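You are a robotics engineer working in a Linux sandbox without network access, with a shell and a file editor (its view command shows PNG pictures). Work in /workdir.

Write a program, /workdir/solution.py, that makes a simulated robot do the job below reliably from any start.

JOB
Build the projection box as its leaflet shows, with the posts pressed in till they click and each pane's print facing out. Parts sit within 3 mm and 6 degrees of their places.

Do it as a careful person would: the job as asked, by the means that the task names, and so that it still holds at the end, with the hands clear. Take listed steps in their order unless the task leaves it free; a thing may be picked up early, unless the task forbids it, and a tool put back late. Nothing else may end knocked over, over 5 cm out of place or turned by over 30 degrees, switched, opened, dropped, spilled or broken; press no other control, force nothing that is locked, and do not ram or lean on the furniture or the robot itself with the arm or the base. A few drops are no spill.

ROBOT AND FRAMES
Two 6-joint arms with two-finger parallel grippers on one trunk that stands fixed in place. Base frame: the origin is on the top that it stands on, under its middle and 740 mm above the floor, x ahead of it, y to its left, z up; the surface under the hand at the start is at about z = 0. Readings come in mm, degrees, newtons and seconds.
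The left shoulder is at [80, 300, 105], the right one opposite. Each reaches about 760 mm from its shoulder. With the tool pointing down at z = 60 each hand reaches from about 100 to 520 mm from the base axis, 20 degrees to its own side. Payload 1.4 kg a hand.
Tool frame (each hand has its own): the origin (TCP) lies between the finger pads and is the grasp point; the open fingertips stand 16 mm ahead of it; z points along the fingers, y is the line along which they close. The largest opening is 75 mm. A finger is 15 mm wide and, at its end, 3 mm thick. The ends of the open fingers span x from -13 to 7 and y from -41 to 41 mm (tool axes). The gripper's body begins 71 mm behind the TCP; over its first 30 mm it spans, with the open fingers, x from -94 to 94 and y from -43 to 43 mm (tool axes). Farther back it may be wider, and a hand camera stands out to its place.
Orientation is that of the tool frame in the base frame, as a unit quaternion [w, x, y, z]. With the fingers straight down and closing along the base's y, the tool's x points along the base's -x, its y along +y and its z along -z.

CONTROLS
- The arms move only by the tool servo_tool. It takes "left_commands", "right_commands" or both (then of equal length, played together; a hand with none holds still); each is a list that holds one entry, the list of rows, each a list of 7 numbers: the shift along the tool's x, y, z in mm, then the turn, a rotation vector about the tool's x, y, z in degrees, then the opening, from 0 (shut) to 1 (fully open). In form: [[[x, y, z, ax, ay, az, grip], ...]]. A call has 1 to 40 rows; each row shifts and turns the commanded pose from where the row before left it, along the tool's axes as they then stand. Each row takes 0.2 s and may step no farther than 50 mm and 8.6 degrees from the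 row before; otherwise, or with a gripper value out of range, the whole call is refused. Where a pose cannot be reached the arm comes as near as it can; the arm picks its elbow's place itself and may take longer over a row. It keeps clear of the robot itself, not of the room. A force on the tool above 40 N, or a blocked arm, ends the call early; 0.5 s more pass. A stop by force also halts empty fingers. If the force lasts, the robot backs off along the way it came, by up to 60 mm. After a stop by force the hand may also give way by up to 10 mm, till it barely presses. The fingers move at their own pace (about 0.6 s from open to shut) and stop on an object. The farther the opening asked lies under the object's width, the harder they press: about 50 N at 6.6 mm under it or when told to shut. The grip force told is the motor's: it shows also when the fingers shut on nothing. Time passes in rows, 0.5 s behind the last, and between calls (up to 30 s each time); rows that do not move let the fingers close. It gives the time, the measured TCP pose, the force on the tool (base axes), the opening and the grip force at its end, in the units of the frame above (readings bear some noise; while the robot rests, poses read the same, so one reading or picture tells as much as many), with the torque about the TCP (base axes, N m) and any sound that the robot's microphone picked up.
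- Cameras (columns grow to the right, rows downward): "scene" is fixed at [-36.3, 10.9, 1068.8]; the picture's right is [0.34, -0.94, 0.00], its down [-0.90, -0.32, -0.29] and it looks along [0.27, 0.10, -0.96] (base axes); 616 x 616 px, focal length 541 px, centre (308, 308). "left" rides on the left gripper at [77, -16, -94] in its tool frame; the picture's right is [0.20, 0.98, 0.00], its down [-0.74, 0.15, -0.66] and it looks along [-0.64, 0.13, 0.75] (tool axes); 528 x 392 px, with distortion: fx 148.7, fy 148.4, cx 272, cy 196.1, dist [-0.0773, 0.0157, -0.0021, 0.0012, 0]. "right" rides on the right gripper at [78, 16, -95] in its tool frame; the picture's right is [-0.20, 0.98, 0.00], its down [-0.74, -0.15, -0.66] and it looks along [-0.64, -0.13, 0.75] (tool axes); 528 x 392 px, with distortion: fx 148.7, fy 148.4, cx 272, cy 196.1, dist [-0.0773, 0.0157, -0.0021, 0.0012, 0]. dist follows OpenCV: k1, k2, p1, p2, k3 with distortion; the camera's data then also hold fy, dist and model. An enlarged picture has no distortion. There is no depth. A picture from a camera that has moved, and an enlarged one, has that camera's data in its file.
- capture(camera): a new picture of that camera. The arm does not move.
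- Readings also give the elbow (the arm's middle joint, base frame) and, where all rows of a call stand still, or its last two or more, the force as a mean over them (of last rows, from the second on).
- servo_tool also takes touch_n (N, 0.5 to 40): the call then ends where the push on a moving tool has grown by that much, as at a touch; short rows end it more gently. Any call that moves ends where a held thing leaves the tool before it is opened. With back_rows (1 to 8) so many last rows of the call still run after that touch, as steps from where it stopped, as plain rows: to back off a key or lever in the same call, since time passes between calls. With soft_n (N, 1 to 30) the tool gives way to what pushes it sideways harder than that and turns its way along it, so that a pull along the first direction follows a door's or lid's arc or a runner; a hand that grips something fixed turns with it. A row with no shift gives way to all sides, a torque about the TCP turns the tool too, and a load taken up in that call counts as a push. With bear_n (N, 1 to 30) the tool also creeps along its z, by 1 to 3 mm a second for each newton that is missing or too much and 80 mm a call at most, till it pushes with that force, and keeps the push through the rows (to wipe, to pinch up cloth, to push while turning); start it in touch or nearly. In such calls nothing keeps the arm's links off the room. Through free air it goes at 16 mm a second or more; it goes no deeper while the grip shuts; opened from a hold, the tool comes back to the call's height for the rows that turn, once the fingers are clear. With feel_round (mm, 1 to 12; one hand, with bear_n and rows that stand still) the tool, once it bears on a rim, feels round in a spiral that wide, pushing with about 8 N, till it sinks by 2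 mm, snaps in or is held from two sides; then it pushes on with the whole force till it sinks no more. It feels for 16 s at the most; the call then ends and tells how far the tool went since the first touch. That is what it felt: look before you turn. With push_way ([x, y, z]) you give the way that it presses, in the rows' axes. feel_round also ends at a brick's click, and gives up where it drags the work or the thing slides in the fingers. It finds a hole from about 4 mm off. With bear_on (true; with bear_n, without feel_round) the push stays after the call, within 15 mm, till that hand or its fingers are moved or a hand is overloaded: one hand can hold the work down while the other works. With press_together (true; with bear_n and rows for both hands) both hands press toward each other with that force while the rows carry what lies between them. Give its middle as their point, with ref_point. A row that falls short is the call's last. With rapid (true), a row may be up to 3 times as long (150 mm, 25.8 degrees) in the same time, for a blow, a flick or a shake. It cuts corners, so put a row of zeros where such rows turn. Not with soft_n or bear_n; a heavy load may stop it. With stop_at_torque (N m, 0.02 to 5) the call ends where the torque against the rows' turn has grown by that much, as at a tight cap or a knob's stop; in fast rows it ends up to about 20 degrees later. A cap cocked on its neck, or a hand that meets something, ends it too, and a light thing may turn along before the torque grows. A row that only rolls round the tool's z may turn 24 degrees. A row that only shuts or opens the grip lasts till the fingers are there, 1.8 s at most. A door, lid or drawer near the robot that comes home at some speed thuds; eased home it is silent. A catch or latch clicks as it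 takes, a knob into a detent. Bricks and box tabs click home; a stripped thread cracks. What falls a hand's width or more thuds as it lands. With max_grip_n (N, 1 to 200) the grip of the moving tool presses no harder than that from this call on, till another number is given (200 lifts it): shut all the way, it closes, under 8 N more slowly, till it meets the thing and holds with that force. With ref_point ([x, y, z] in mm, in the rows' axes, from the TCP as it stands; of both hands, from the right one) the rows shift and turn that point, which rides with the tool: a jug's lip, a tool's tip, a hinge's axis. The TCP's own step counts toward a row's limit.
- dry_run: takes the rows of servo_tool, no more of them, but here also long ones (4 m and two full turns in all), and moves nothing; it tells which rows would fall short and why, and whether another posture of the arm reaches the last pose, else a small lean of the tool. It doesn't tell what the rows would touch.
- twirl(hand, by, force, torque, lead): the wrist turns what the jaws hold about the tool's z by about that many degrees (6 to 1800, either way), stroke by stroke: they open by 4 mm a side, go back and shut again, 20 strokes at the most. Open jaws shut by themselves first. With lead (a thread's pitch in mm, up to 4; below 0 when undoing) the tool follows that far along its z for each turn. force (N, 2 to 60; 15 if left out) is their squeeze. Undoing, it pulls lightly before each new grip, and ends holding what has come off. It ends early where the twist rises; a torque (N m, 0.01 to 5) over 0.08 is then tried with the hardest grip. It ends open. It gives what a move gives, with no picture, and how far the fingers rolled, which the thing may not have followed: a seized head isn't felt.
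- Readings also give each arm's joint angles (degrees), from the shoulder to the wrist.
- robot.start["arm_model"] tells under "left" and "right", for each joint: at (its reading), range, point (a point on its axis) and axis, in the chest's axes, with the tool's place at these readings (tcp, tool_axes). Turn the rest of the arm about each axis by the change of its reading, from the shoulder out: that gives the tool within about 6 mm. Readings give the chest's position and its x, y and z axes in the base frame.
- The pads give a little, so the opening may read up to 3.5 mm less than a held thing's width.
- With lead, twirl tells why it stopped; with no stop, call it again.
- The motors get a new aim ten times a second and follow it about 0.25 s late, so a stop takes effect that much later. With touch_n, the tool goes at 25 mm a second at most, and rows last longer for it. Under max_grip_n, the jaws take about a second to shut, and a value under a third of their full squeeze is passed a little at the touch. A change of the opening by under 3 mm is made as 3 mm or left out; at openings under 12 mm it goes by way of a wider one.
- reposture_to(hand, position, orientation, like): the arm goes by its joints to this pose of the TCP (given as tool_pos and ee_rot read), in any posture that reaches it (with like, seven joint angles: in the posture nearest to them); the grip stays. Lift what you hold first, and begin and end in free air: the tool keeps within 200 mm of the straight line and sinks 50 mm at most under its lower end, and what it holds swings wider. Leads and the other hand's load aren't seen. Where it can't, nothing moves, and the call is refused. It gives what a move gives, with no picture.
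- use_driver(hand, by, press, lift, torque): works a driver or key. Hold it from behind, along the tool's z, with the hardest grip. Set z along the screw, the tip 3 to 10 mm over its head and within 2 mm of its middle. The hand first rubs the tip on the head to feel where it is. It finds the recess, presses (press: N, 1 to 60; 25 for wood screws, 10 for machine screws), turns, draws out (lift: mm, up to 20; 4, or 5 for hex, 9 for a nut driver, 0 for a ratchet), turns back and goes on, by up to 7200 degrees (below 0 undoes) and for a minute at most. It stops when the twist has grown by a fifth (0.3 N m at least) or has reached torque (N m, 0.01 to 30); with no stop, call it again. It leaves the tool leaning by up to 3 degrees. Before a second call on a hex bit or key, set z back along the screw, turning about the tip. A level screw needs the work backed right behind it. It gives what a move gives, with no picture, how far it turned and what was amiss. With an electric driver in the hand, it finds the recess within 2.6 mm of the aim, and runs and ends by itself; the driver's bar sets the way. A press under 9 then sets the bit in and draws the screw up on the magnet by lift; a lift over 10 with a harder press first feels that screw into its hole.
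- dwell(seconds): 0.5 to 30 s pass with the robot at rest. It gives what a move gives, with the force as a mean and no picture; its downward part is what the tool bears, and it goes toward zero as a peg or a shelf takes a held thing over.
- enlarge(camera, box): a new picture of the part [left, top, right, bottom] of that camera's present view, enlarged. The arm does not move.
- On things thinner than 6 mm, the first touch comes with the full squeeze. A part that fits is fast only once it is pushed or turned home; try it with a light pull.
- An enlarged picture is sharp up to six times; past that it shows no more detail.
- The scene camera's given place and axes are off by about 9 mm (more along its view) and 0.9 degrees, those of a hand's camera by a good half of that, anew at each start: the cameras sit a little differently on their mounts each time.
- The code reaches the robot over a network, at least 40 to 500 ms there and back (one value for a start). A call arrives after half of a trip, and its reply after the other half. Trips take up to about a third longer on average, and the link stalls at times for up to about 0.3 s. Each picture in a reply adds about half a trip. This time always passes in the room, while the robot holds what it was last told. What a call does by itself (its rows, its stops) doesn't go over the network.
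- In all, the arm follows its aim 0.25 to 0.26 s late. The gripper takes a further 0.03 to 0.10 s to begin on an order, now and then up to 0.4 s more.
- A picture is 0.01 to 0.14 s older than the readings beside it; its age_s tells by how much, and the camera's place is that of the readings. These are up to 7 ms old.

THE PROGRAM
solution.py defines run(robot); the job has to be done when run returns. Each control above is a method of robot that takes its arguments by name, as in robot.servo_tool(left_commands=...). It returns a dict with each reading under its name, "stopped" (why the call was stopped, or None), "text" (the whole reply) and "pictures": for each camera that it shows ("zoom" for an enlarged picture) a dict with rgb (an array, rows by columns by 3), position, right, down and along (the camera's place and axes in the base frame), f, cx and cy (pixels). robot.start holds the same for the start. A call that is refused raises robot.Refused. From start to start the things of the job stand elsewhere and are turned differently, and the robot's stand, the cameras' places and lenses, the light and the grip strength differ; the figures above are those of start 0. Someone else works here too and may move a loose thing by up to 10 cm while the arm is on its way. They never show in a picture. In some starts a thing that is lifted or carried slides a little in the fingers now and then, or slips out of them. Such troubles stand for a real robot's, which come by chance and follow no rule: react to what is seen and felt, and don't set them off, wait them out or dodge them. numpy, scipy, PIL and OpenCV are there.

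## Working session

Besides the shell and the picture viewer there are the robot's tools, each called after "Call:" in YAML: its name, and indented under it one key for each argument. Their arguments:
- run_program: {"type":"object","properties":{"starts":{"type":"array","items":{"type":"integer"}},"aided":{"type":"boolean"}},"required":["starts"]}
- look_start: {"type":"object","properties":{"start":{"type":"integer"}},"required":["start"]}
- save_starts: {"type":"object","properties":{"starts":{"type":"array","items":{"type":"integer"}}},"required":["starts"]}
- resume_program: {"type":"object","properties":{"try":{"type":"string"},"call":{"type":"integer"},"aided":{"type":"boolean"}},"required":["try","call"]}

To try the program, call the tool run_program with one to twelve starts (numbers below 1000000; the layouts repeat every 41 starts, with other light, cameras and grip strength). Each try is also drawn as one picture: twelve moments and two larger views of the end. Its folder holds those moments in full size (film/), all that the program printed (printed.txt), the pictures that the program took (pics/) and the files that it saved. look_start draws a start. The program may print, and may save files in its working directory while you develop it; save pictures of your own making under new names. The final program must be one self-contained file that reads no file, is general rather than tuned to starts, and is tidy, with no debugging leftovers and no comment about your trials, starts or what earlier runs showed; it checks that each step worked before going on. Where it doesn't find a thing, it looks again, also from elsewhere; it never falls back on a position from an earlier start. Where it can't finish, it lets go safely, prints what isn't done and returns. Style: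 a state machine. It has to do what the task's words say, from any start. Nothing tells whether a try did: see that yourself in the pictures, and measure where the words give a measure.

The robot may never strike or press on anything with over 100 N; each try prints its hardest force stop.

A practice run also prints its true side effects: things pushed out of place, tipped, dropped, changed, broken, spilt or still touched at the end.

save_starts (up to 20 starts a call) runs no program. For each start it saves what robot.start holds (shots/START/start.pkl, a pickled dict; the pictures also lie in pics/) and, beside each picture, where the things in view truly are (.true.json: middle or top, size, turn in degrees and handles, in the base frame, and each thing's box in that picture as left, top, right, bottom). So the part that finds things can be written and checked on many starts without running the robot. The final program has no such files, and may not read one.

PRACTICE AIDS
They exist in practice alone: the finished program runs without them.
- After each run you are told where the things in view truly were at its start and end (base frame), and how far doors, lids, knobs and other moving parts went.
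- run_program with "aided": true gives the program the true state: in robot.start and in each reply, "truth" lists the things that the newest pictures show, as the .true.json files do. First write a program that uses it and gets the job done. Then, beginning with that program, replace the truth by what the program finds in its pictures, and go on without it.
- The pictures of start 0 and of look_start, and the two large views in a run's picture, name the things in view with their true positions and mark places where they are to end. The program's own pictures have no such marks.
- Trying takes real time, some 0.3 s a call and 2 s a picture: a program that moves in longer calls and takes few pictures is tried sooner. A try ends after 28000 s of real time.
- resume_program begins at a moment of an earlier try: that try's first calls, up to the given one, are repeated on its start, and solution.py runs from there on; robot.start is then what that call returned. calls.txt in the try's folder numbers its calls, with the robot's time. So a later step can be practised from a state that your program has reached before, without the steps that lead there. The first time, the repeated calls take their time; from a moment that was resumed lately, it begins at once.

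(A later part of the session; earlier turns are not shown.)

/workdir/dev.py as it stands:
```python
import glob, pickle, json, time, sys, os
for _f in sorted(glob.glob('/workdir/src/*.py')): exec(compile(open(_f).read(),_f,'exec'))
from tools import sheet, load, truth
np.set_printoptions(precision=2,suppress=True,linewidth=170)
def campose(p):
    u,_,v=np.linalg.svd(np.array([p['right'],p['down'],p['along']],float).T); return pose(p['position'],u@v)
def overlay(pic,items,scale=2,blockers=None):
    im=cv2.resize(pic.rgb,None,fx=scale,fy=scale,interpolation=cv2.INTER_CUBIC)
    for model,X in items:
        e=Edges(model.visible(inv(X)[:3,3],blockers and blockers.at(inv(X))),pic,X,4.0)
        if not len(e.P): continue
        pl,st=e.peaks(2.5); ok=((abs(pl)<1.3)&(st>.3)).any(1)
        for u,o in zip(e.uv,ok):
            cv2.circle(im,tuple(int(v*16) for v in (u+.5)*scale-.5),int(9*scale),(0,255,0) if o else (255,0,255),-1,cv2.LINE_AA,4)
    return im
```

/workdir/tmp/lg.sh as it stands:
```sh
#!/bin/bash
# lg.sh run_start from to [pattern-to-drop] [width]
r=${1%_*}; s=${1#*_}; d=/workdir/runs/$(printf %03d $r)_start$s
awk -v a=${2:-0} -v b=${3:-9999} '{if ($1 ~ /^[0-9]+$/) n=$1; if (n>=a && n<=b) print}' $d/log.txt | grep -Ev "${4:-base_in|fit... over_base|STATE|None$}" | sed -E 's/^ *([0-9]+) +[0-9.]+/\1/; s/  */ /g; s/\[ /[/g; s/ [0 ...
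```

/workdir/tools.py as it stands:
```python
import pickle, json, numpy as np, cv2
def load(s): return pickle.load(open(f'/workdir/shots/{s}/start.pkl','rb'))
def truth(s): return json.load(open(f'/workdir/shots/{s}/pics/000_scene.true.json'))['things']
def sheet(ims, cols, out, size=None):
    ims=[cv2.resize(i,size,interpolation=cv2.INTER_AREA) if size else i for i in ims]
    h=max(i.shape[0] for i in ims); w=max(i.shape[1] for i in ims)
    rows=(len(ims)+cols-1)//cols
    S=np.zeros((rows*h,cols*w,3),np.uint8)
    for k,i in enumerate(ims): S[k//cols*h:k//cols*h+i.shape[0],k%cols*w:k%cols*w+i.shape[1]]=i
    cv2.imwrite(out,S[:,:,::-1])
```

Call:
run_program:
  starts: [1,4,7,12,18,33]
  aided: true

```text
start 1: the program ran to its end; ended at 241 s after 119 calls; force stops 0; side effects: none; picture: runs/036_start1/film.png
truly, at the start (base frame, mm): projection base middle [262.0, 167.0, 15.0], turned -45.0 degrees; orange step block middle [343.0, 400.0, 35.0], turned -153.0 degrees; orange round boss middle [191.0, 373.0, 28.0], turned 86.0 degrees; blue pane middle [292.0, -161.0, 57.0], turned -80.0 degrees; green pane middle [375.0, -146.0, 57.0], turned -80.0 degrees; yellow pane middle [406.0, 582.0, 23.0], turned 133.0 degrees; grooved post middle [190.0, -99.0, 70.0], turned -80.0 degrees; grooved post middle [201.0, -158.0, 70.0], turned -80.0 degrees; grooved post middle [212.0, -217.0, 70.0], turned -80.0 degrees; grooved post middle [222.0, -276.0, 70.0], turned -80.0 degrees; parts board middle [319.0, -166.0, 14.0], turned -80.0 degrees; parts board middle [340.0, 504.0, 13.0], turned -88.0 degrees; projection box leaflet middle [626.0, 160.0, 133.0], turned -90.0 degrees
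truly, at the end (base frame, mm): projection base middle [262.0, 167.0, 15.0], turned -45.0 degrees; orange step block middle [343.0, 400.0, 35.0], turned -153.0 degrees; orange round boss middle [191.0, 373.0, 28.0], turned 86.0 degrees; blue pane middle [292.0, -161.0, 57.0], turned -80.0 degrees; green pane middle [375.0, -146.0, 57.0], turned -80.0 degrees; yellow pane middle [406.0, 582.0, 23.0], turned 133.0 degrees; grooved post middle [190.0, -99.0, 70.0], turned -80.0 degrees; grooved post middle [201.0, -158.0, 70.0], turned -80.0 degrees; grooved post middle [212.0, -217.0, 70.0], turned -80.0 degrees; grooved post middle [222.0, -276.0, 70.0], turned -80.0 degrees; parts board middle [340.0, 504.0, 13.0], turned -88.0 degrees; parts board middle [319.0, -166.0, 14.0], turned -80.0 degrees

start 4: the program ran to its end; ended at 181 s after 92 calls; force stops 0; side effects: none; picture: runs/036_start4/film.png
truly, at the start (base frame, mm): projection base middle [203.0, 38.0, 15.0], turned 147.0 degrees; orange step block middle [181.0, 324.0, 35.0], turned -29.0 degrees; orange round boss middle [230.0, 161.0, 14.0], turned -93.0 degrees; blue pane middle [308.0, -259.0, 57.0], turned -89.0 degrees; green pane middle [393.0, -258.0, 57.0], turned -89.0 degrees; yellow pane middle [305.0, 495.0, 19.0], turned 114.0 degrees; grooved post middle [218.0, -181.0, 70.0], turned -89.0 degrees; grooved post middle [219.0, -241.0, 70.0], turned -89.0 degrees; grooved post middle [221.0, -301.0, 70.0], turned -89.0 degrees; grooved post middle [222.0, -361.0, 70.0], turned -89.0 degrees; parts board middle [335.0, -269.0, 14.0], turned -89.0 degrees; parts board middle [330.0, 375.0, 13.0], turned -85.0 degrees; projection box leaflet middle [624.0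, 72.0, 133.0], turned -88.0 degrees
truly, at the end (base frame, mm): projection base middle [203.0, 38.0, 15.0], turned 147.0 degrees; orange step block middle [181.0, 324.0, 35.0], turned -29.0 degrees; orange round boss middle [230.0, 161.0, 14.0], turned -93.0 degrees; blue pane middle [308.0, -259.0, 57.0], turned -89.0 degrees; green pane middle [393.0, -258.0, 57.0], turned -89.0 degrees; yellow pane middle [305.0, 495.0, 19.0], turned 114.0 degrees; grooved post middle [218.0, -181.0, 70.0], turned -89.0 degrees; grooved post middle [219.0, -241.0, 70.0], turned -89.0 degrees; grooved post middle [221.0, -301.0, 70.0], turned -89.0 degrees; grooved post middle [222.0, -361.0, 70.0], turned -89.0 degrees; parts board middle [335.0, -269.0, 14.0], turned -89.0 degrees; parts board middle [330.0, 375.0, 13.0], turned -85.0 degrees

start 7: the program ran to its end; ended at 179 s after 80 calls; force stops 0; side effects: none; picture: runs/036_start7/film.png
truly, at the start (base frame, mm): projection base middle [246.0, 4.0, 15.0], turned 105.0 degrees; orange step block middle [208.0, 188.0, 34.0], turned -6.0 degrees; orange round boss middle [368.0, 137.0, 20.0], turned 69.0 degrees; blue pane middle [324.0, -280.0, 57.0], turned -90.0 degrees; green pane middle [404.0, -280.0, 57.0], turned -90.0 degrees; yellow pane middle [316.0, 461.0, 20.0], turned -73.0 degrees; grooved post middle [231.0, -201.0, 70.0], turned -90.0 degrees; grooved post middle [232.0, -261.0, 70.0], turned -90.0 degrees; grooved post middle [232.0, -321.0, 70.0], turned -90.0 degrees; grooved post middle [233.0, -381.0, 70.0], turned -90.0 degrees; parts board middle [347.0, -290.0, 14.0], turned -90.0 degrees; parts board middle [320.0, 351.0, 13.0], turned -79.0 degrees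; projection box leaflet middle [625.0, 22.0, 133.0], turned -90.0 degrees
truly, at the end (base frame, mm): projection base middle [246.0, 4.0, 15.0], turned 105.0 degrees; orange step block middle [208.0, 188.0, 34.0], turned -6.0 degrees; orange round boss middle [368.0, 137.0, 20.0], turned 69.0 degrees; blue pane middle [324.0, -280.0, 57.0], turned -90.0 degrees; green pane middle [404.0, -280.0, 57.0], turned -90.0 degrees; yellow pane middle [316.0, 461.0, 20.0], turned -73.0 degrees; grooved post middle [231.0, -201.0, 70.0], turned -90.0 degrees; grooved post middle [232.0, -261.0, 70.0], turned -90.0 degrees; grooved post middle [232.0, -321.0, 70.0], turned -90.0 degrees; grooved post middle [233.0, -381.0, 70.0], turned -90.0 degrees; parts board middle [320.0, 351.0, 13.0], turned -79.0 degrees; parts board middle [347.0, -290.0, 14.0], turned -90.0 degrees

start 12: the program ran to its end; ended at 212 s after 103 calls; force stops 0; side effects: none; picture: runs/036_start12/film.png
truly, at the start (base frame, mm): projection base middle [294.0, 92.0, 15.0], turned 163.0 degrees; orange step block middle [282.0, 492.0, 35.0], turned -165.0 degrees; orange round boss middle [122.0, 461.0, 14.0], turned 133.0 degrees; blue pane middle [298.0, -264.0, 57.0], turned -90.0 degrees; green pane middle [383.0, -263.0, 57.0], turned -90.0 degrees; yellow pane middle [426.0, 419.0, 27.0], turned -179.0 degrees; grooved post middle [209.0, -184.0, 70.0], turned -90.0 degrees; grooved post middle [209.0, -244.0, 70.0], turned -90.0 degrees; grooved post middle [209.0, -304.0, 70.0], turned -90.0 degrees; grooved post middle [209.0, -364.0, 70.0], turned -90.0 degrees; parts board middle [324.0, -274.0, 14.0], turned -90.0 degrees; parts board middle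 [356.0, 375.0, 13.0], turned -90.0 degrees; projection box leaflet middle [626.0, 60.0, 133.0], turned -90.0 degrees
truly, at the end (base frame, mm): projection base middle [294.0, 92.0, 15.0], turned 163.0 degrees; orange step block middle [282.0, 492.0, 35.0], turned -165.0 degrees; orange round boss middle [122.0, 461.0, 14.0], turned 133.0 degrees; blue pane middle [298.0, -264.0, 57.0], turned -90.0 degrees; green pane middle [383.0, -263.0, 57.0], turned -90.0 degrees; yellow pane middle [426.0, 419.0, 27.0], turned -179.0 degrees; grooved post middle [209.0, -184.0, 70.0], turned -90.0 degrees; grooved post middle [209.0, -244.0, 70.0], turned -90.0 degrees; grooved post middle [209.0, -304.0, 70.0], turned -90.0 degrees; grooved post middle [209.0, -364.0, 70.0], turned -90.0 degrees; parts board middle [356.0, 375.0, 13.0], turned -90.0 degrees; parts board middle [324.0, -274.0, 14.0], turned -90.0 degrees

start 18: the program ran to its end; ended at 261 s after 111 calls; force stops 0; side effects: none; picture: runs/036_start18/film.png
truly, at the start (base frame, mm): projection base middle [287.0, 125.0, 15.0], turned -108.0 degrees; orange step block middle [307.0, 549.0, 35.0], turned 12.0 degrees; blue pane middle [318.0, -202.0, 57.0], turned -87.0 degrees; green pane middle [401.0, -197.0, 57.0], turned -87.0 degrees; yellow pane middle [459.0, 425.0, 26.0], turned -174.0 degrees; grooved post middle [225.0, -127.0, 70.0], turned -87.0 degrees; grooved post middle [228.0, -187.0, 70.0], turned -87.0 degrees; grooved post middle [232.0, -247.0, 70.0], turned -87.0 degrees; grooved post middle [235.0, -307.0, 70.0], turned -87.0 degrees; parts board middle [345.0, -211.0, 14.0], turned -87.0 degrees; parts board middle [356.0, 425.0, 13.0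], turned -90.0 degrees; projection box leaflet middle [626.0, 110.0, 133.0], turned -90.0 degrees
truly, at the end (base frame, mm): projection base middle [287.0, 125.0, 15.0], turned -108.0 degrees; orange step block middle [307.0, 549.0, 35.0], turned 12.0 degrees; orange round boss middle [199.0, 365.0, 28.0], turned -54.0 degrees; blue pane middle [318.0, -202.0, 57.0], turned -87.0 degrees; green pane middle [401.0, -197.0, 57.0], turned -87.0 degrees; yellow pane middle [459.0, 425.0, 26.0], turned -174.0 degrees; grooved post middle [225.0, -127.0, 70.0], turned -87.0 degrees; grooved post middle [228.0, -187.0, 70.0], turned -87.0 degrees; grooved post middle [232.0, -247.0, 70.0], turned -87.0 degrees; grooved post middle [235.0, -307.0, 70.0], turned -87.0 degrees; parts board middle [345.0, -211.0, 14.0], turned -87.0 degrees; parts board middle [356.0, 425.0, 13.0], turned -90.0 degrees

start 33: the program ran to its end; ended at 214 s after 99 calls; force stops 0; side effects: none; picture: runs/036_start33/film.png
truly, at the start (base frame, mm): projection base middle [277.0, -179.0, 15.0], turned 107.0 degrees; orange step block middle [208.0, 69.0, 35.0], turned -180.0 degrees; orange round boss middle [226.0, 300.0, 28.0], turned 103.0 degrees; blue pane middle [296.0, -489.0, 57.0], turned -89.0 degrees; green pane middle [381.0, -488.0, 57.0], turned -89.0 degrees; yellow pane middle [492.0, 213.0, 22.0], turned -167.0 degrees; grooved post middle [207.0, -410.0, 70.0], turned -89.0 degrees; grooved post middle [208.0, -470.0, 70.0], turned -89.0 degrees; grooved post middle [208.0, -530.0, 70.0], turned -89.0 degrees; grooved post middle [209.0, -590.0, 70.0], turned -89.0 degrees; parts board middle [356.0, 175.0, 13.0], turned -90.0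 degrees; parts board middle [323.0, -499.0, 14.0], turned -89.0 degrees; red drape middle [567.0, 660.0, 21.0], its own corners [[583.0, 695.0, 1.0], [481.0, 760.0, 1.0], [571.0, 578.0, 2.0], [664.0, 589.0, 1.0]], 24% lying open
truly, at the end (base frame, mm): projection base middle [277.0, -179.0, 15.0], turned 107.0 degrees; orange round boss middle [226.0, 300.0, 28.0], turned 103.0 degrees; blue pane middle [296.0, -489.0, 57.0], turned -89.0 degrees; green pane middle [381.0, -488.0, 57.0], turned -89.0 degrees; yellow pane middle [492.0, 213.0, 22.0], turned -167.0 degrees; grooved post middle [207.0, -410.0, 70.0], turned -89.0 degrees; grooved post middle [208.0, -470.0, 70.0], turned -89.0 degrees; grooved post middle [208.0, -530.0, 70.0], turned -89.0 degrees; grooved post middle [209.0, -590.0, 70.0], turned -89.0 degrees; parts board middle [323.0, -499.0, 14.0], turned -89.0 degrees; parts board middle [356.0, 175.0, 13.0], turned -90.0 degrees; projection box leaflet middle [626.0, -140.0, 133.0], turned -90.0 degrees
51 Setback in the state 'calibrate': the base is not where it was
75 Setback in the state 'calibrate': the base is not where it was
99 Setback in the state 'calibrate': the base is not where it was
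```

```bash
cd /workdir && for s in 1 4 7 12 18 33; do echo "== $s"; grep -E "spot|STATE|TROUBLE" runs/036_start$s/log.txt | sed -E 's/^ *([0-9]+) +[0-9.]+/\1/; s/  */ /g; s/spot //; s/scene/S/; s/STATE//; s/real //; s/ pane//' | cut -d' ' -f2- | tr '\n' '|'; echo; done; tmp/lg.sh 36_33 28 52 "spot"
```

```text
== 1
 start (0 s)|fit001 s leaflet share 0.99 n 280 moved [-1.8 12.7 1.5 -1. -1.4 -3.1] d 1256 3.0s|S leaflet 0.98 (0 3 0, 0 1)|fit002 s base share 1.00 n 434 moved [-12.8 10.7 10.3 -0.3 -0.4 1.1] d 1116 4.7s|S base 0.98 (4 3 10, 1 0)|fit003 s block share 0.97 n 458 moved [ 6.2 -5. 10.2 0.7 -0. 8.2] d 1033 7.6s|S block 0.96 (3 2 6, 1 0)|fit004 s boss share 0.85 n 164 moved [-6.1 8.3 22. -1.7 -0.7 1.6] d 952 3.3s|S boss 0.82 (-1 7 18, 0 1)|fit005 s top share 0.88 n 842 moved [ 5.9 2.4 13.3 3.4 4.5 3.9] d 998 5.8s|S top 0.86 (-1 5 10, 0 0)|S blue None|S green None|fit006 s post share 0.34 n 594 moved [ 0.1 8.5 -1.5 -2.7 3.7 9.9] d 1250 2.4s|fit007 s post share 0.29 n 615 moved [ -1.3 5.1 103.7 178.5 16.9 -2.8] d 1238 2.6s|fit008 s post share 0.21 n 711 moved [ -0.1 -3. 102.7 -174.8 -0.3 6.4] d 1015 1.9s|S post None| search (60 s)| calibrate (60 s)|fit021 s base share 1.00 n 460 moved [-13.7 7.2 10.4 -0.2 -0.4 1.1] d 1116 2.3s|S base 0.99 (4 3 10, 1 0)| search (146 s)|S blue None|S green None|fit022 s post share 0.27 n 637 moved [ -2.4 -4.7 102.3 -177.5 9.4 -0.1] d 1249 1.1s|fit023 s post share 0.21 n 546 moved [ -3.5 -6.1 101.5 -168.8 -13.4 -4.2] d 1013 0.8s|fit024 s post share 0.26 n 639 moved [ 3.7 13.1 -0.9 1.4 0.6 10.3] d 1252 0.9s|S post None|left blue None|left green None|fit025 l post share 0.11 n 445 moved [-2.9 1.2 5.9 -3.6 -3.9 17.5] d 591 1.3s|left post None|right blue None|right green None|right post None|left blue None|left green None|fit026 l post share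 0.28 n 211 moved [ 0.3 -40.5 75.2 -109.4 21.8 16. ] d 311 4.1s|fit027 l post share 0.15 n 367 moved [-12.9 6.9 4.7 -0.4 -0.3 55.6] d 301 2.0s|fit028 l post share 0.31 n 353 moved [ 3.3 27.2 90.4 155.5 -17.9 -1.6] d 326 4.8s|fit029 l post share 0.14 n 288 moved [ -7.7 -3.5 7.5 -8.4 6.7 -77.6] d 650 1.2s|left post None|S blue None|S green None|S post None|fit030 r blue share 0.40 n 325 moved [ 30.9 1.8 -5.9 7.9 -13.9 10.6] d 470 1.3s|fit031 r blue share 0.29 n 324 moved [-9.3 13.2 1.4 8. 3.2 9.5] d 345 2.8s|fit032 r blue share 0.74 n 394 moved [ 7.8 -1.4 4.8 1.8 -0. -2.9] d 317 1.9s|fit033 r blue share 0.46 n 381 moved [ 1.9 12.4 -8.3 3.2 12.1 2.4] d 329 1.9s|right blue 0.72 (-9 -6 4, 0 0)|fit034 r green share 0.37 n 292 moved [ -2.4 -11.7 1.8 -7.9 4.3 -6.2] d 587 3.1s|fit035 r green share 0.65 n 147 moved [-74.9 -7.8 84.7 8.6 101.8 24.8] d 488 2.0s|fit036 r green share 0.78 n 139 moved [ 4.9 15.6 103.6 -20.8 144.7 -22.2] d 482 2.3s|fit037 r green share 0.25 n 311 moved [-25.1 11.8 23.9 6.1 29.8 -7.7] d 453 1.7s|right green 0.70 (107 75 -43, 85 99)BAD|fit038 r post share 0.48 n 305 moved [-9. -4.6 4.3 -0.2 0.3 28.5] d 275 5.7s|fit039 r post share 0.90 n 389 moved [ 1. -1. 2. 0. -0.2 -44.8] d 264 3.5s|right post 0.89 (-7 -2 1, 0 0)|fit040 r post share 0.86 n 576 moved [ 1. 14.5 2.1 0.2 -0.2 9.3] d 284 3.6s|right post 0.81 (-6 -2 2, 0 0)|fit041 r post share 0.85 n 296 moved [ 1.2 -2.8 1.8 0.1 -0.2 -8.7] d 256 2.3s|fit042 r post share 0.97 n 372 moved [ -8.3 -5.8 21.9 49. -80.5 -48.7] d 315 2.6s|right post 0.96 (-5 -2 2, 0 0)|fit043 r post share 0.85 n 296 moved [ 1.2 -2.8 1.8 0.1 -0.2 -8.7] d 256 1.3s|fit044 r post share 0.26 n 334 moved [ -3.6 35. 92. 156.8 3.5 -4.1] d 295 2.9s|right post None|fit045 s post share 0.33 n 618 moved [ -0.4 3.9 101.6 -178.9 -16.7 3.6] d 1237 1.7s|S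 post None|fit046 l post share 0.32 n 84 moved [ 0.8 -1.9 -1. 0.8 -0.2 54.8] d 454 1.1s|fit047 l post share 0.28 n 508 moved [-12.8 9.5 1.1 15.1 1.6 16.7] d 440 1.9s|fit048 l post share 0.21 n 711 moved [ 1.5 -3.8 7.2 -3.2 -1.1 6.2] d 411 1.9s|fit049 l post share 0.32 n 536 moved [-2.3 8.9 -1.6 1.3 1.4 5.3] d 411 1.1s|left post None|S post None|left post None|fit050 s post share 0.42 n 552 moved [ 2.2 -13.3 97.6 -174.4 9.5 5.2] d 1043 2.8s|fit051 s post share 0.08 n 495 moved [ 7.6 -4.5 -4.2 -8.6 -3.3 8.5] d 1019 1.5s|S post None|fit052 l post share 0.13 n 160 moved [ 1.7 0.9 0.3 -2.2 -1.8 -8.8] d 342 0.8s|fit053 l post share 0.25 n 154 moved [ -1.1 0.3 2.8 -2.6 -3.4 -43.7] d 341 0.8s|left post None|fit054 s post share 0.63 n 267 moved [ 1. 3. 99.9 -179. 15.7 4.5] d 1574 1.6s|fit055 s post share 0.87 n 396 moved [ 2.4 45. 13.6 -0.6 -0.1 -8.2] d 1396 1.5s|S post 0.78 (-8 -2 13, 0 0)| choose (291 s)|
== 4
 start (0 s)|fit001 s leaflet share 1.00 n 389 moved [ 7.3 3.7 -10.2 0.8 0.4 -0.3] d 1234 3.0s|S leaflet 0.99 (-17 2 -13, 0 0)|fit002 s base share 0.98 n 606 moved [-5.4 -2.5 -7.3 0. -0.5 2.2] d 1141 4.6s|S base 0.97 (-4 -1 -7, 0 0)|fit003 s block share 1.00 n 58 moved [ -1.3 -33.4 24.3 -91.3 -1.5 0.2] d 1088 5.2s|S block 0.98 (7 3 -7, -90 91)BAD|fit004 s boss share 0.90 n 154 moved [-8.1 -2.1 -5. 4.1 90.3 0.7] d 1106 2.0s|S boss 0.90 (-7 -1 2, 0 0)|fit005 s top share 0.98 n 141 moved [-1.5 -4.9 -1.2 0.9 0.4 4.5] d 1157 3.0s|S top 0.97 (-11 -1 0, 0 0)|fit006 s blue share 0.45 n 444 moved [-10.8 -3.3 3.1 -2. 5.8 3.4] d 1227 3.0s|fit007 s blue share 0.35 n 452 moved [ 5.5 -1.3 9.9 -1.6 2.4 -9.7] d 1214 2.6s|fit008 s blue share 0.36 n 448 moved [-8.8 -1.1 -1. -2. -1.4 1.2] d 1245 1.9s|fit009 s blue share 0.31 n 484 moved [-15.6 10.6 12. -6.1 2.1 -1.2] d 1273 2.1s|S blue None|fit010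 s green share 0.65 n 453 moved [-18.9 -9.9 23.3 1. 0.2 1.7] d 1228 2.2s|fit011 s green share 0.52 n 445 moved [10. -0.5 6.8 0.9 1.9 -9.6] d 1243 3.1s|fit012 s green share 0.33 n 507 moved [ 9.1 10.7 -6.2 -7.7 0.6 -3.7] d 1241 2.7s|fit013 s green share 0.38 n 442 moved [ 40.5 -39.5 6.6 -11.9 -10.5 -7.1] d 1348 3.3s|S green 0.61 (-13 16 23, 0 0)|fit014 s post share 0.86 n 419 moved [ 4.8 -22.3 -7.1 -0.7 0.1 1.8] d 1259 5.6s|S post 0.83 (0 -2 -7, 0 0)|fit015 s post share 0.87 n 386 moved [ 0.1 -4.9 -4.8 0. 0.3 1.8] d 1203 5.4s|S post 0.86 (-1 0 -4, 0 0)|fit016 s post share 0.90 n 368 moved [ -2.2 -3.8 -4.9 0.2 0.3 -16.2] d 1181 1.5s|S post 0.89 (-2 -1 -4, 0 0)|fit017 s post share 0.83 n 397 moved [ 1.9 4.6 -5.3 0.3 0.2 -70.1] d 1229 5.5s|S post 0.80 (-1 0 -5, 0 0)| search (100 s)| calibrate (100 s)|fit030 s base share 0.98 n 631 moved [ 2.3 6.6 -7.3 0. -0.5 -2.8] d 1141 3.7s|S base 0.97 (-4 -1 -7, 0 0)| search (185 s)|fit031 s blue share 0.46 n 445 moved [-14.1 -3. 6.4 -1.9 6.1 3.5] d 1223 1.0s|fit032 s blue share 0.30 n 427 moved [ 4.6 -63.3 2.1 0.4 -129.9 -120.5] d 1237 2.6s|fit033 s blue share 0.35 n 453 moved [ 5.4 -5. 13.2 -1.8 2.4 2.4] d 1210 1.1s|fit034 s blue share 0.28 n 398 moved [ -2.9 -11.7 6.1 -7.7 3.9 -6.4] d 1298 1.8s|S blue None|left blue None|right blue None|left blue None|fit035 s blue share 0.46 n 444 moved [-11.9 -2.1 3. -2. 5.5 3.3] d 1227 3.3s|fit036 s blue share 0.30 n 426 moved [ 5.1 -63. 1.9 0.5 -130.3 -120.1] d 1237 2.3s|fit037 s blue share 0.30 n 452 moved [ 6.2 -2.7 5.7 -1.8 -0.9 1.3] d 1217 1.5s|fit038 s blue share 0.26 n 417 moved [-2.5 2.9 6.3 -2.4 2.2 0. ] d 1284 3.1s|S blue None|fit039 r blue share 0.76 n 280 moved [-7.5 4.7 -0.7 3. 5.5 2.5] d 317 1.9s|fit040 r blue share 0.77 n 235 moved [8.3 5. 3.9 4.2 1.4 1.9] d 315 2.2s|fit041 r blue share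 0.32 n 366 moved [-3.7 2.8 7.5 1.9 1.5 1.9] d 309 2.0s|fit042 r blue share 0.46 n 307 moved [ -0.5 -28.4 2.2 -10.4 1.5 1.7] d 348 1.5s|right blue 0.75 (1 2 -1, 1 4)| choose (240 s)|
== 7
 start (0 s)|fit001 s leaflet share 1.00 n 385 moved [ 15.8 -3.8 -23.7 0.1 0.6 -3.1] d 1221 3.3s|S leaflet 0.98 (-30 -14 -27, 0 0)|fit002 s base share 1.00 n 596 moved [ -3.7 -0.8 -18.2 0.7 0.1 9.6] d 1146 4.4s|S base 0.98 (-19 -11 -18, 0 0)|fit003 s block share 0.99 n 438 moved [ 52.1 5.7 17.3 14.5 -85.9 4. ] d 1120 5.8s|S block 0.93 (-17 -11 -19, 0 0)|fit004 s boss share 0.96 n 169 moved [ 5.6 0.7 3.3 179.6 -5.9 -1.8] d 1113 2.6s|S boss 0.96 (-25 -11 3, 0 -1)|S top None|fit005 s blue share 0.58 n 470 moved [-11.4 -11.4 21.4 -3.3 -0.1 -0.1] d 1185 1.3s|fit006 s blue share 0.37 n 430 moved [ 15.5 18.1 -18.6 8.2 4.8 0.8] d 1225 2.3s|fit007 s blue share 0.47 n 433 moved [ 10.8 20.8 -30.5 8.1 -6.4 -1. ] d 1260 3.6s|fit008 s blue share 0.37 n 497 moved [ -5.4 -20.4 10.5 -18.1 -1.1 2.8] d 1268 2.7s|S blue 0.56 (-31 5 21, 0 1)|fit009 s green share 0.54 n 453 moved [ 3.8 3.5 -0.6 2.4 -2.3 -0.6] d 1229 1.5s|fit010 s green share 0.34 n 459 moved [-13.3 -0.6 8.1 0.2 -0.5 -0.1] d 1227 3.0s|fit011 s green share 0.40 n 449 moved [ 6.7 3. -2. 2.3 3.3 0.9] d 1218 3.1s|fit012 s green share 0.25 n 457 moved [ 2.7 -22.4 3.3 -12.7 3.6 -7.4] d 1301 2.5s|S green None|fit013 s post share 0.86 n 393 moved [ -0.5 -7.2 -11.6 -0.5 0.8 -18.1] d 1214 5.1s|S post 0.84 (-22 -9 -11, 0 0)|fit014 s post share 0.91 n 371 moved [ -1.3 -9.6 -12. -0.5 0.7 -0.1] d 1190 3.4s|S post 0.90 (-22 -9 -12, 0 0)|fit015 s post share 0.91 n 340 moved [ 1.9 -7. -13. -0.4 0.7 -0.1] d 1170 2.4s|S post 0.91 (-20 -9 -12, 0 0)|fit016 s post share 0.92 n 307 moved [-20.8 -16. -4.3 -0.2 1. -71.9] d 1232 4.3s|fit017 s post share 0.58 n 262 moved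 [ 5.3 -17.7 104.4 -154.5 -1.7 0.5] d 1224 6.4s|fit018 s post share 0.19 n 131 moved [ 3.2 -6.7 -2. -3.4 -2.3 -46.7] d 1088 0.9s|fit019 s post share 0.11 n 338 moved [ 26.3 -5.4 -7.4 111.6 10.7 -109.2] d 1244 2.5s|S post 0.76 (-24 -5 -4, 0 0)| search (106 s)| calibrate (106 s)|fit032 s base share 0.99 n 583 moved [ -8.1 -8.3 -18.1 0.8 0.1 4.6] d 1146 4.4s|S base 0.97 (-19 -11 -18, 0 0)| search (194 s)|S top None|fit033 s green share 0.56 n 450 moved [ 0.7 4.4 -6.2 2.3 -2.3 1.1] d 1235 1.4s|fit034 s green share 0.42 n 444 moved [ 7.4 6.5 -16.1 2. 2.8 2.7] d 1234 1.1s|fit035 s green share 0.33 n 457 moved [-19. 2.7 4.4 0.1 -2.1 1.1] d 1232 1.2s|fit036 s green share 0.24 n 469 moved [ -0.3 -33.2 3.4 -14.5 2.4 -1. ] d 1307 3.1s|S green 0.55 (-1 16 -6, 1 0)|left top None|right top None|fit037 l top share 0.86 n 409 moved [-0.1 4.5 -0.2 -1. -5. -1.6] d 414 3.2s|left top 0.85 (-13 5 0, 1 0)| choose (219 s)|
== 12
 start (0 s)|fit001 s leaflet share 1.00 n 387 moved [-9.5 4.4 14.4 -0.2 -0.9 1. ] d 1172 3.0s|S leaflet 0.99 (-1 4 12, 1 0)|fit002 s base share 0.99 n 609 moved [ 0.9 -3.1 12.2 0.3 1. 3.3] d 1093 4.0s|S base 0.98 (12 0 12, 0 1)|fit003 s block share 0.00 n 0 moved [ 26.6 20.3 34.6 -126.7 40.5 114.2] d 1048 2.3s|fit004 s block share 0.00 n 0 moved [ 3.4 1. 35.5 53. -82.2 58.5] d 1045 3.2s|fit005 s block share 0.00 n 82 moved [ 0. 2.1 -3.2 -0. -0. -180. ] d 1045 0.8s|fit006 s block share 0.00 n 1 moved [0. 0. 0. 0. 0. 0.] d 1049 0.4s|S block None|fit007 s boss share 0.00 n 0 moved [ -9.6 -15.4 -0.1 57.9 66.1 -52.8] d 1061 0.7s|fit008 s boss share 0.00 n 0 moved [ -1.2 -0.9 8.6 -41. 5.5 7.3] d 1072 0.8s|fit009 s boss share 0.86 n 7 moved [ 5.4 -8.3 1.2 2.1 1.3 0. ] d 1090 1.0s|fit010 s boss share 0.00 n 0 moved [ 4.1 -6.8 12.4 -20.3 -1.4 -0.1] d 1074 0.7s|S boss None|fit011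 s top share 0.86 n 393 moved [ 3.6 3.9 15.6 0.5 1.4 1.5] d 1120 4.8s|S top 0.85 (8 1 9, 0 1)|fit012 s blue share 0.50 n 349 moved [17.3 20.7 -1.7 12.5 -5.8 -0. ] d 1219 1.9s|fit013 s blue share 0.46 n 351 moved [ 3.5 19.7 -18.2 10.4 -2.6 0.4] d 1243 2.4s|fit014 s blue share 0.31 n 350 moved [ 2.6 17.6 -3.2 10.5 5.7 2.2] d 1199 2.6s|fit015 s blue share 0.29 n 411 moved [ 6.8 19.8 -0.4 8.1 -0.2 -3.1] d 1202 2.6s|S blue None|fit016 s green share 0.57 n 371 moved [-4.4 -1.3 4.8 1.4 1.7 1.6] d 1224 2.0s|fit017 s green share 0.38 n 376 moved [ 13.4 -4.9 63.2 3.7 124. 127.1] d 1247 1.6s|fit018 s green share 0.46 n 377 moved [22.2 -2.2 7.6 1.5 -2.8 0. ] d 1214 2.8s|fit019 s green share 0.43 n 383 moved [ 9.6 -51.6 1.5 -14.6 -1.6 4.9] d 1340 1.6s|S green 0.57 (20 -9 4, 1 0)|fit020 s post share 0.85 n 362 moved [-10.7 -11.9 15.3 -2.1 -0.2 -53.4] d 1211 8.6s|S post 0.80 (18 -2 15, 0 2)|fit021 s post share 0.82 n 329 moved [-2.7 3.6 14.7 -1. -0.9 0.6] d 1154 4.9s|S post 0.81 (16 -1 14, 0 1)|fit022 s post share 0.87 n 310 moved [-2.4 0.9 13.2 -1.2 -0.1 90.6] d 1131 3.3s|S post 0.82 (16 -1 13, 0 1)|fit023 s post share 0.69 n 321 moved [ -5.1 -7.2 0.9 -1.4 -0.5 -48.1] d 1198 2.1s|fit024 s post share 0.82 n 368 moved [-20.5 -11.8 80.9 8.5 -90.4 -9.5] d 1211 3.6s|fit025 s post share 0.27 n 244 moved [ -0.7 -6.1 -1.3 -0.4 -8.6 -49.6] d 1196 1.7s|fit026 s post share 0.63 n 214 moved [ 16.2 49.9 5.2 89. 64.2 -79. ] d 1181 3.0s|S post 0.68 (21 -9 0, 5 1)| search (120 s)| calibrate (120 s)|fit039 s base share 0.99 n 613 moved [ 1.1 3.9 11.9 0.4 1. -1.7] d 1093 4.6s|S base 0.98 (12 0 11, 0 1)| search (208 s)|fit040 s block share 0.18 n 11 moved [ 23.1 13.5 38. -34.4 -89.5 -32.4] d 1045 2.7s|fit041 s block share 0.25 n 8 moved [ 55.6 -22.9 36.1 -102.8 44.1 99.2] d 1041 4.3s|S block None|fit042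 s boss share 0.75 n 4 moved [ 11.3 0. -5.8 78.8 62.3 -79.2] d 1071 0.6s|fit043 s boss share 1.00 n 3 moved [ 4.4 0.8 18.2 20. -0.6 -0.1] d 1076 0.6s|fit044 s boss share 0.00 n 0 moved [ -4.2 -16.2 11.7 -46.7 5.3 -0.3] d 1063 0.4s|fit045 s boss share 0.60 n 5 moved [ -4.2 -5.3 -3.9 103.3 38.8 -103.3] d 1095 0.6s|S boss None|fit046 s blue share 0.58 n 369 moved [-2.3 0.6 -2.2 1.3 1.5 0.4] d 1210 1.8s|fit047 s blue share 0.36 n 378 moved [ 2.7 -2.8 12.6 -0.8 -0.4 -0.2] d 1185 2.2s|fit048 s blue share 0.43 n 346 moved [ 0.5 22.4 -10.8 12.4 -5.1 -0.8] d 1240 2.6s|fit049 s blue share 0.32 n 371 moved [ 30.9 18.1 8.9 0.4 -16.5 7.1] d 1244 2.5s|S blue 0.58 (-9 -17 -2, 0 0)|fit050 l block share 0.20 n 144 moved [ -5.7 15.2 36.2 -168.3 27.2 -47. ] d 657 4.0s|fit051 l block share 0.22 n 115 moved [ 9. -2.7 37.1 31.9 -145.7 1.6] d 651 4.0s|fit052 l block share 0.24 n 130 moved [-33.7 27.6 1.5 77.6 -0.6 59.1] d 680 3.0s|fit053 l block share 0.20 n 164 moved [ 7.4 -15.5 11.9 -61.1 -50.3 33.7] d 646 4.0s|left block None|fit054 l boss share 0.26 n 65 moved [ 29.9 -8.1 -1. 122.1 1.6 -130.8] d 710 1.1s|fit055 l boss share 0.16 n 79 moved [ 30.2 -28.4 11.2 -49. 79.8 49.2] d 680 0.9s|fit056 l boss share 0.28 n 61 moved [ 29.4 -8.5 8.1 111.5 23.4 -116.7] d 685 0.8s|fit057 l boss share 0.24 n 79 moved [-0.6 -1. -2.9 6.3 -2.9 0. ] d 637 1.1s|left boss None|right block None|right boss None|fit058 l block share 0.95 n 286 moved [ 0.3 1.8 4.1 -0.2 0.4 -5.2] d 394 3.7s|left block 0.95 (-7 -2 0, 0 0)|fit059 l boss share 0.45 n 22 moved [ 0.4 -9.1 20. -139.5 -0. 0.1] d 745 0.8s|fit060 l boss share 0.94 n 116 moved [-2. 0.6 0.4 -3.7 -0. -3.4] d 370 0.9s|left boss 0.93 (-6 -5 4, 0 0)| choose (284 s)|
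== 18
 start (0 s)|fit001 s leaflet share 0.99 n 365 moved [-3.3 3.3 1.1 0.5 -0.6 0.4] d 1169 3.2s|S leaflet 0.99 (-3 3 0, 0 0)|fit002 s base share 0.99 n 689 moved [ 1.4 -0.2 1.1 0.4 0.7 2. ] d 1097 3.3s|S base 0.99 (9 2 1, 0 0)|fit003 s block share 0.56 n 50 moved [ 21.1 -8.1 22.5 -95.4 -116. 42. ] d 1072 3.1s|fit004 s block share 0.43 n 61 moved [ 39.2 10.1 9.6 -82.5 -96.7 49.9] d 1071 3.3s|fit005 s block share 0.21 n 143 moved [ -3.9 -6.4 -6.2 4.4 36.7 -168.1] d 1071 2.5s|fit006 s block share 0.23 n 101 moved [-2.8 -0.9 4.2 5.8 6.1 -9.4] d 1062 1.0s|S block None|fit007 s boss share 1.00 n 51 moved [-0.4 -0.8 7. 0. 0.8 -0.2] d 1076 2.7s|S boss 0.92 ??|fit008 s top share 0.90 n 678 moved [ 0.5 2. 13.9 -1.5 -6.4 -3.8] d 1154 3.0s|S top 0.87 (7 3 8, 0 0)|fit009 s blue share 0.39 n 471 moved [-10.9 -1.4 10.4 -1. 5.7 5. ] d 1138 2.9s|fit010 s blue share 0.43 n 435 moved [ 37.7 20.4 -10.2 10.6 -9.6 2.1] d 1166 1.0s|fit011 s blue share 0.43 n 435 moved [ -7.3 21.1 -10.7 10.3 -3.1 3.3] d 1176 3.7s|fit012 s blue share 0.31 n 508 moved [ 6.1 -14. 3.5 -6.6 4.9 -3. ] d 1207 1.6s|S blue None|fit013 s green share 0.55 n 465 moved [-4.2 2.7 4.4 3.6 -1.7 3.1] d 1167 1.7s|fit014 s green share 0.32 n 469 moved [-16.6 4.7 1.9 1.2 -2.9 2.8] d 1178 3.3s|fit015 s green share 0.45 n 464 moved [18.6 4. 1.1 3.6 -2.5 2.9] d 1166 2.0s|fit016 s green share 0.24 n 459 moved [ -5.3 -21.1 2.5 -11. 3.9 -0.1] d 1242 2.9s|S green None|fit017 s post share 0.89 n 375 moved [ -1. -2.7 0.1 0.3 -0.7 -14.2] d 1140 4.1s|S post 0.89 (11 2 0, 0 0)|fit018 s post share 0.92 n 392 moved [-1.6 1.7 1. 0.3 -0.7 3.8] d 1162 1.2s|S post 0.91 (12 2 0, 0 0)|fit019 s post share 0.93 n 337 moved [ 1. -3.5 0.2 0.4 -0.7 -14.2] d 1120 4.0s|S post 0.92 (11 1 0, 0 0)|fit020 s post share 0.91 n 309 moved [-1.7 -3.4 0.9 0.5 -0.6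 3.8] d 1102 2.7s|S post 0.90 (10 1 0, 0 0)| search (102 s)| calibrate (102 s)|fit033 s base share 0.99 n 699 moved [ 0.2 -4.4 1.2 0.4 0.8 2. ] d 1097 1.9s|S base 0.99 (9 2 1, 0 0)| search (199 s)|S block None|fit034 s blue share 0.51 n 448 moved [ 16.7 19.8 -18.1 8.8 -4. 4. ] d 1178 1.7s|fit035 s blue share 0.41 n 444 moved [ 24.5 18.8 -18.9 8.6 -1.5 -7.6] d 1170 3.1s|fit036 s blue share 0.38 n 383 moved [ 0.4 22. -8.1 10.7 -3.8 4.1] d 1175 1.6s|fit037 s blue share 0.27 n 530 moved [ 3.9 -14.6 2.5 -4.9 2.4 9.8] d 1207 2.0s|S blue None|fit038 s green share 0.40 n 460 moved [-7.5 8. -8.5 0.7 5.8 6.4] d 1179 2.3s|fit039 s green share 0.30 n 469 moved [-20.4 3.7 4.7 1.3 -2.3 4. ] d 1175 1.5s|fit040 s green share 0.40 n 464 moved [ 4.4 4. -0.2 3.5 0.5 4.7] d 1164 1.4s|fit041 s green share 0.19 n 511 moved [-4.3 -1.9 2.9 -0.6 4.4 -2.8] d 1225 1.3s|S green None|fit042 l block share 0.60 n 307 moved [ 21. 10.2 5.9 0.1 0.6 -47. ] d 420 7.8s|fit043 l block share 0.36 n 185 moved [ 10.7 2.1 -5.3 22.1 -2.8 -25.5] d 649 5.3s|fit044 l block share 0.97 n 286 moved [ -0.2 12.9 5.7 -0.1 -0.7 -47.1] d 400 5.1s|left block 0.96 (-18 6 1, 0 0)|left blue None|left green None|right blue None|right green None|fit045 l blue share 0.73 n 206 moved [-4.5 -0.4 4.8 1.9 -2.8 -8.4] d 720 1.5s|fit046 l blue share 0.79 n 209 moved [ 8.8 -2.1 12.3 2.1 -1.6 -8. ] d 697 0.9s|fit047 l blue share 0.68 n 223 moved [-5.9 4.9 -5.9 2.3 -4.7 -8.9] d 755 1.3s|fit048 l blue share 0.40 n 108 moved [-21.1 -3.1 9.4 -7.1 11. 0.3] d 976 1.0s|left blue 0.74 (-9 38 12, 1 0)|fit049 l green share 0.00 n 33 moved [ 0. 0. 0. -0. -0. 0.] d 982 0.9s|fit050 l green share 0.00 n 0 moved [0. 0. 0. 0. 0. 0.] d 1040 0.2s|fit051 l green share 0.00 n 0 moved [0. 0. 0. 0. 0. 0.] d 766 0.2s|fit052 l green share 0.00 n 29 moved [-9.1 -0.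 -2.3 0. 15. 0. ] d 1038 1.2s|left green None|fit053 s green share 0.54 n 471 moved [-12.3 -2.6 26.4 3.9 0.4 4.6] d 1143 1.1s|fit054 s green share 0.29 n 469 moved [-13.1 4.8 3.3 1.2 -1.5 4.3] d 1179 2.1s|fit055 s green share 0.41 n 463 moved [10.1 3.3 3.7 3.7 -3.1 3.7] d 1162 1.1s|fit056 s green share 0.20 n 499 moved [-0.4 -5.8 1.5 0. 5.3 -5.9] d 1230 1.3s|S green None|fit057 r green share 0.74 n 149 moved [ 57.1 3.4 32.8 3.9 -43. -15.4] d 496 1.6s|fit058 r green share 0.48 n 243 moved [ 51.9 8.6 44.6 -6.1 -41.7 14.9] d 484 1.7s|fit059 r green share 0.59 n 171 moved [ -3. 4.7 8.3 -2.8 0.4 -15.5] d 495 1.5s|fit060 r green share 0.44 n 226 moved [-1.6 7.6 9.2 -0.5 3.6 15.7] d 486 1.7s|right green 0.70 (149 15 -44, 73 84)BAD| choose (301 s)|
== 33
 start (0 s)|fit001 s leaflet share 0.98 n 259 moved [-1.9 2.9 1.6 -0.2 -0.8 0.9] d 1221 2.9s|S leaflet 0.97 ??|fit002 s base share 0.02 n 125 moved [ 11.1 0.2 0.8 0. 0.1 -10. ] d 1467 4.1s|fit003 s base share 0.99 n 282 moved [-3.3 1. 0.2 1.1 1. 1.2] d 1128 4.9s|S base 0.98 (-16 -18 0, 0 1)|fit004 s block share 0.22 n 411 moved [ 29.1 -10.6 35.5 -132.6 -25.1 118.5] d 872 6.0s|fit005 s block share 0.20 n 413 moved [ 47. -7.3 22.4 -49.4 -79.5 100. ] d 894 8.0s|fit006 s block share 0.21 n 210 moved [ 5.5 -10.5 29.2 4.3 81.8 17.8] d 862 8.1s|fit007 s block share 0.25 n 194 moved [ -2.8 8.3 55. 151.8 -91. -17.1] d 841 5.8s|S block None|fit008 s boss share 0.80 n 171 moved [-6. 1. 8.2 -1.7 -0.8 -0.1] d 875 3.2s|S boss 0.79 (-17 -14 4, 0 1)|fit009 s top share 1.00 n 40 moved [16.7 13.8 3.7 -0.7 -1.3 25.4] d 1062 4.7s|fit010 s top share 0.88 n 41 moved [ 16.5 -9.1 1.6 -2.7 3.8 -42.2] d 1094 3.7s|fit011 s top share 1.00 n 5 moved [-32.6 26.9 23.8 -4.8 2.7 -59.7] d 1044 2.8s|fit012 s top share 0.69 n 52 moved [-20.7 2.9 0.9 0.8 4.3 -62.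 ] d 1053 1.9s|S top None|fit013 s blue share 0.00 n 0 moved [0. 0. 0. 0. 0. 0.] d 1332 0.2s|fit014 s blue share 0.00 n 0 moved [0. 0. 0. 0. 0. 0.] d 1305 0.2s|fit015 s blue share 0.00 n 0 moved [0. 0. 0. 0. 0. 0.] d 1359 0.2s|fit016 s blue share 0.00 n 0 moved [0. 0. 0. 0. 0. 0.] d 1453 0.2s|S blue None|fit017 s green share 0.00 n 0 moved [0. 0. 0. 0. 0. 0.] d 1377 0.2s|fit018 s green share 0.00 n 0 moved [ 17.5 -2.7 0.5 -1.4 6.3 -18.4] d 1364 0.3s|fit019 s green share 0.00 n 0 moved [0. 0. 0. 0. 0. 0.] d 1478 0.2s|fit020 s green share 0.00 n 96 moved [-29.3 -0. 6.1 0. 15. 0. ] d 1453 1.2s|S green None|fit021 s post share 0.33 n 284 moved [-22.8 12.1 -10. -2.5 3.9 -36.9] d 845 1.5s|fit022 s post share 0.32 n 281 moved [ 7. -10.5 -11.4 2. 5.1 52.4] d 846 1.0s|fit023 s post share 0.36 n 499 moved [-26.9 32.9 6.5 39.6 87. -46.4] d 839 1.4s|fit024 s post share 0.31 n 666 moved [-18.2 19.7 0.4 0.1 4.8 27.4] d 895 1.7s|S post None| search (116 s)| calibrate (116 s)|TROUBLE calibrate:79 < step:30 Lost| recover (157 s)| search (159 s)|fit031 s base share 0.01 n 136 moved [-5.5 -6.8 2.8 0. 0.2 14.6] d 1450 2.5s|fit032 s base share 0.99 n 284 moved [ 5.7 1. -0.1 1.1 0.9 -3.9] d 1128 3.4s|S base 0.98 (-15 -19 0, 0 1)| calibrate (169 s)|TROUBLE calibrate:79 < step:30 Lost| recover (209 s)| search (210 s)|fit039 s base share 0.01 n 136 moved [-5.4 -6.7 2.8 0. 0.2 14.6] d 1450 4.2s|fit040 s base share 0.99 n 277 moved [-1.2 -4.8 -0.1 1.1 1. 1.1] d 1129 3.2s|S base 0.98 (-15 -19 0, 0 1)| calibrate (222 s)|TROUBLE calibrate:79 < step:30 Lost|
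31 STATE search (real 116 s)
31 STATE calibrate (real 116 s)
34 fit025 base_in l share 0.98 n 394 moved [12.6 -11.4 4.3 0.6 1.4 1. ] d 378
37 fit026 base_in l share 1.00 n 469 moved [-4.3 -10.7 4.2 0.8 -0.4 -0.3] d 372
40 fit027 base_in l share 0.99 n 480 moved [2. 2.1 -4.3 -0.1 -0.4 -0.5] d 363
43 fit028 base_in l share 0.96 n 422 moved [3.1 -0.1 -3.2 0.2 -0.4 -0.2] d 374
46 fit029 base_in l share 0.99 n 386 moved [-0.1 0.2 0.2 0. 0.1 -0.1] d 362
49 fit030 base_in l share 1.00 n 364 moved [-0.1 0. -0.1 0.1 -0. 0.1] d 357
51 PRINT Setback in the state 'calibrate': the base is not where it was
51 TROUBLE calibrate:79 < step:30 Lost
51 STATE recover (real 157 s)
52 STATE search (real 159 s)
```

```bash
cd /workdir && python - <<'E'
import cv2,sys
from tools import sheet
ims=[cv2.imread('runs/036_start%d/fits/%03d.jpg'%a)[:,:,::-1] for a in ((4,39),(4,6),(1,36),(12,46))]
sheet(ims,2,'tmp/v.png')
E
cat tmp/refit.py
```

```text
import sys; sys.path[:0]=['/workdir','/workdir/tmp']
from dev import *
def dump(run,k):
    model,ps,priors,cov,bl,kw,X=pickle.load(open('/workdir/runs/%03d_start%s/fits/%03d.pkl'%(int(run.split('_')[0]),run.split('_')[1],k),'rb')); P=[]
    for f,c,rgb in ps:
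        p=Picture(dict(f=f[0],fy=f[1],cx=c[0]+.5,cy=c[1]+.5,rgb=rgb)); P.append(p)
    return model,P,priors,cov,bl,kw,X
```

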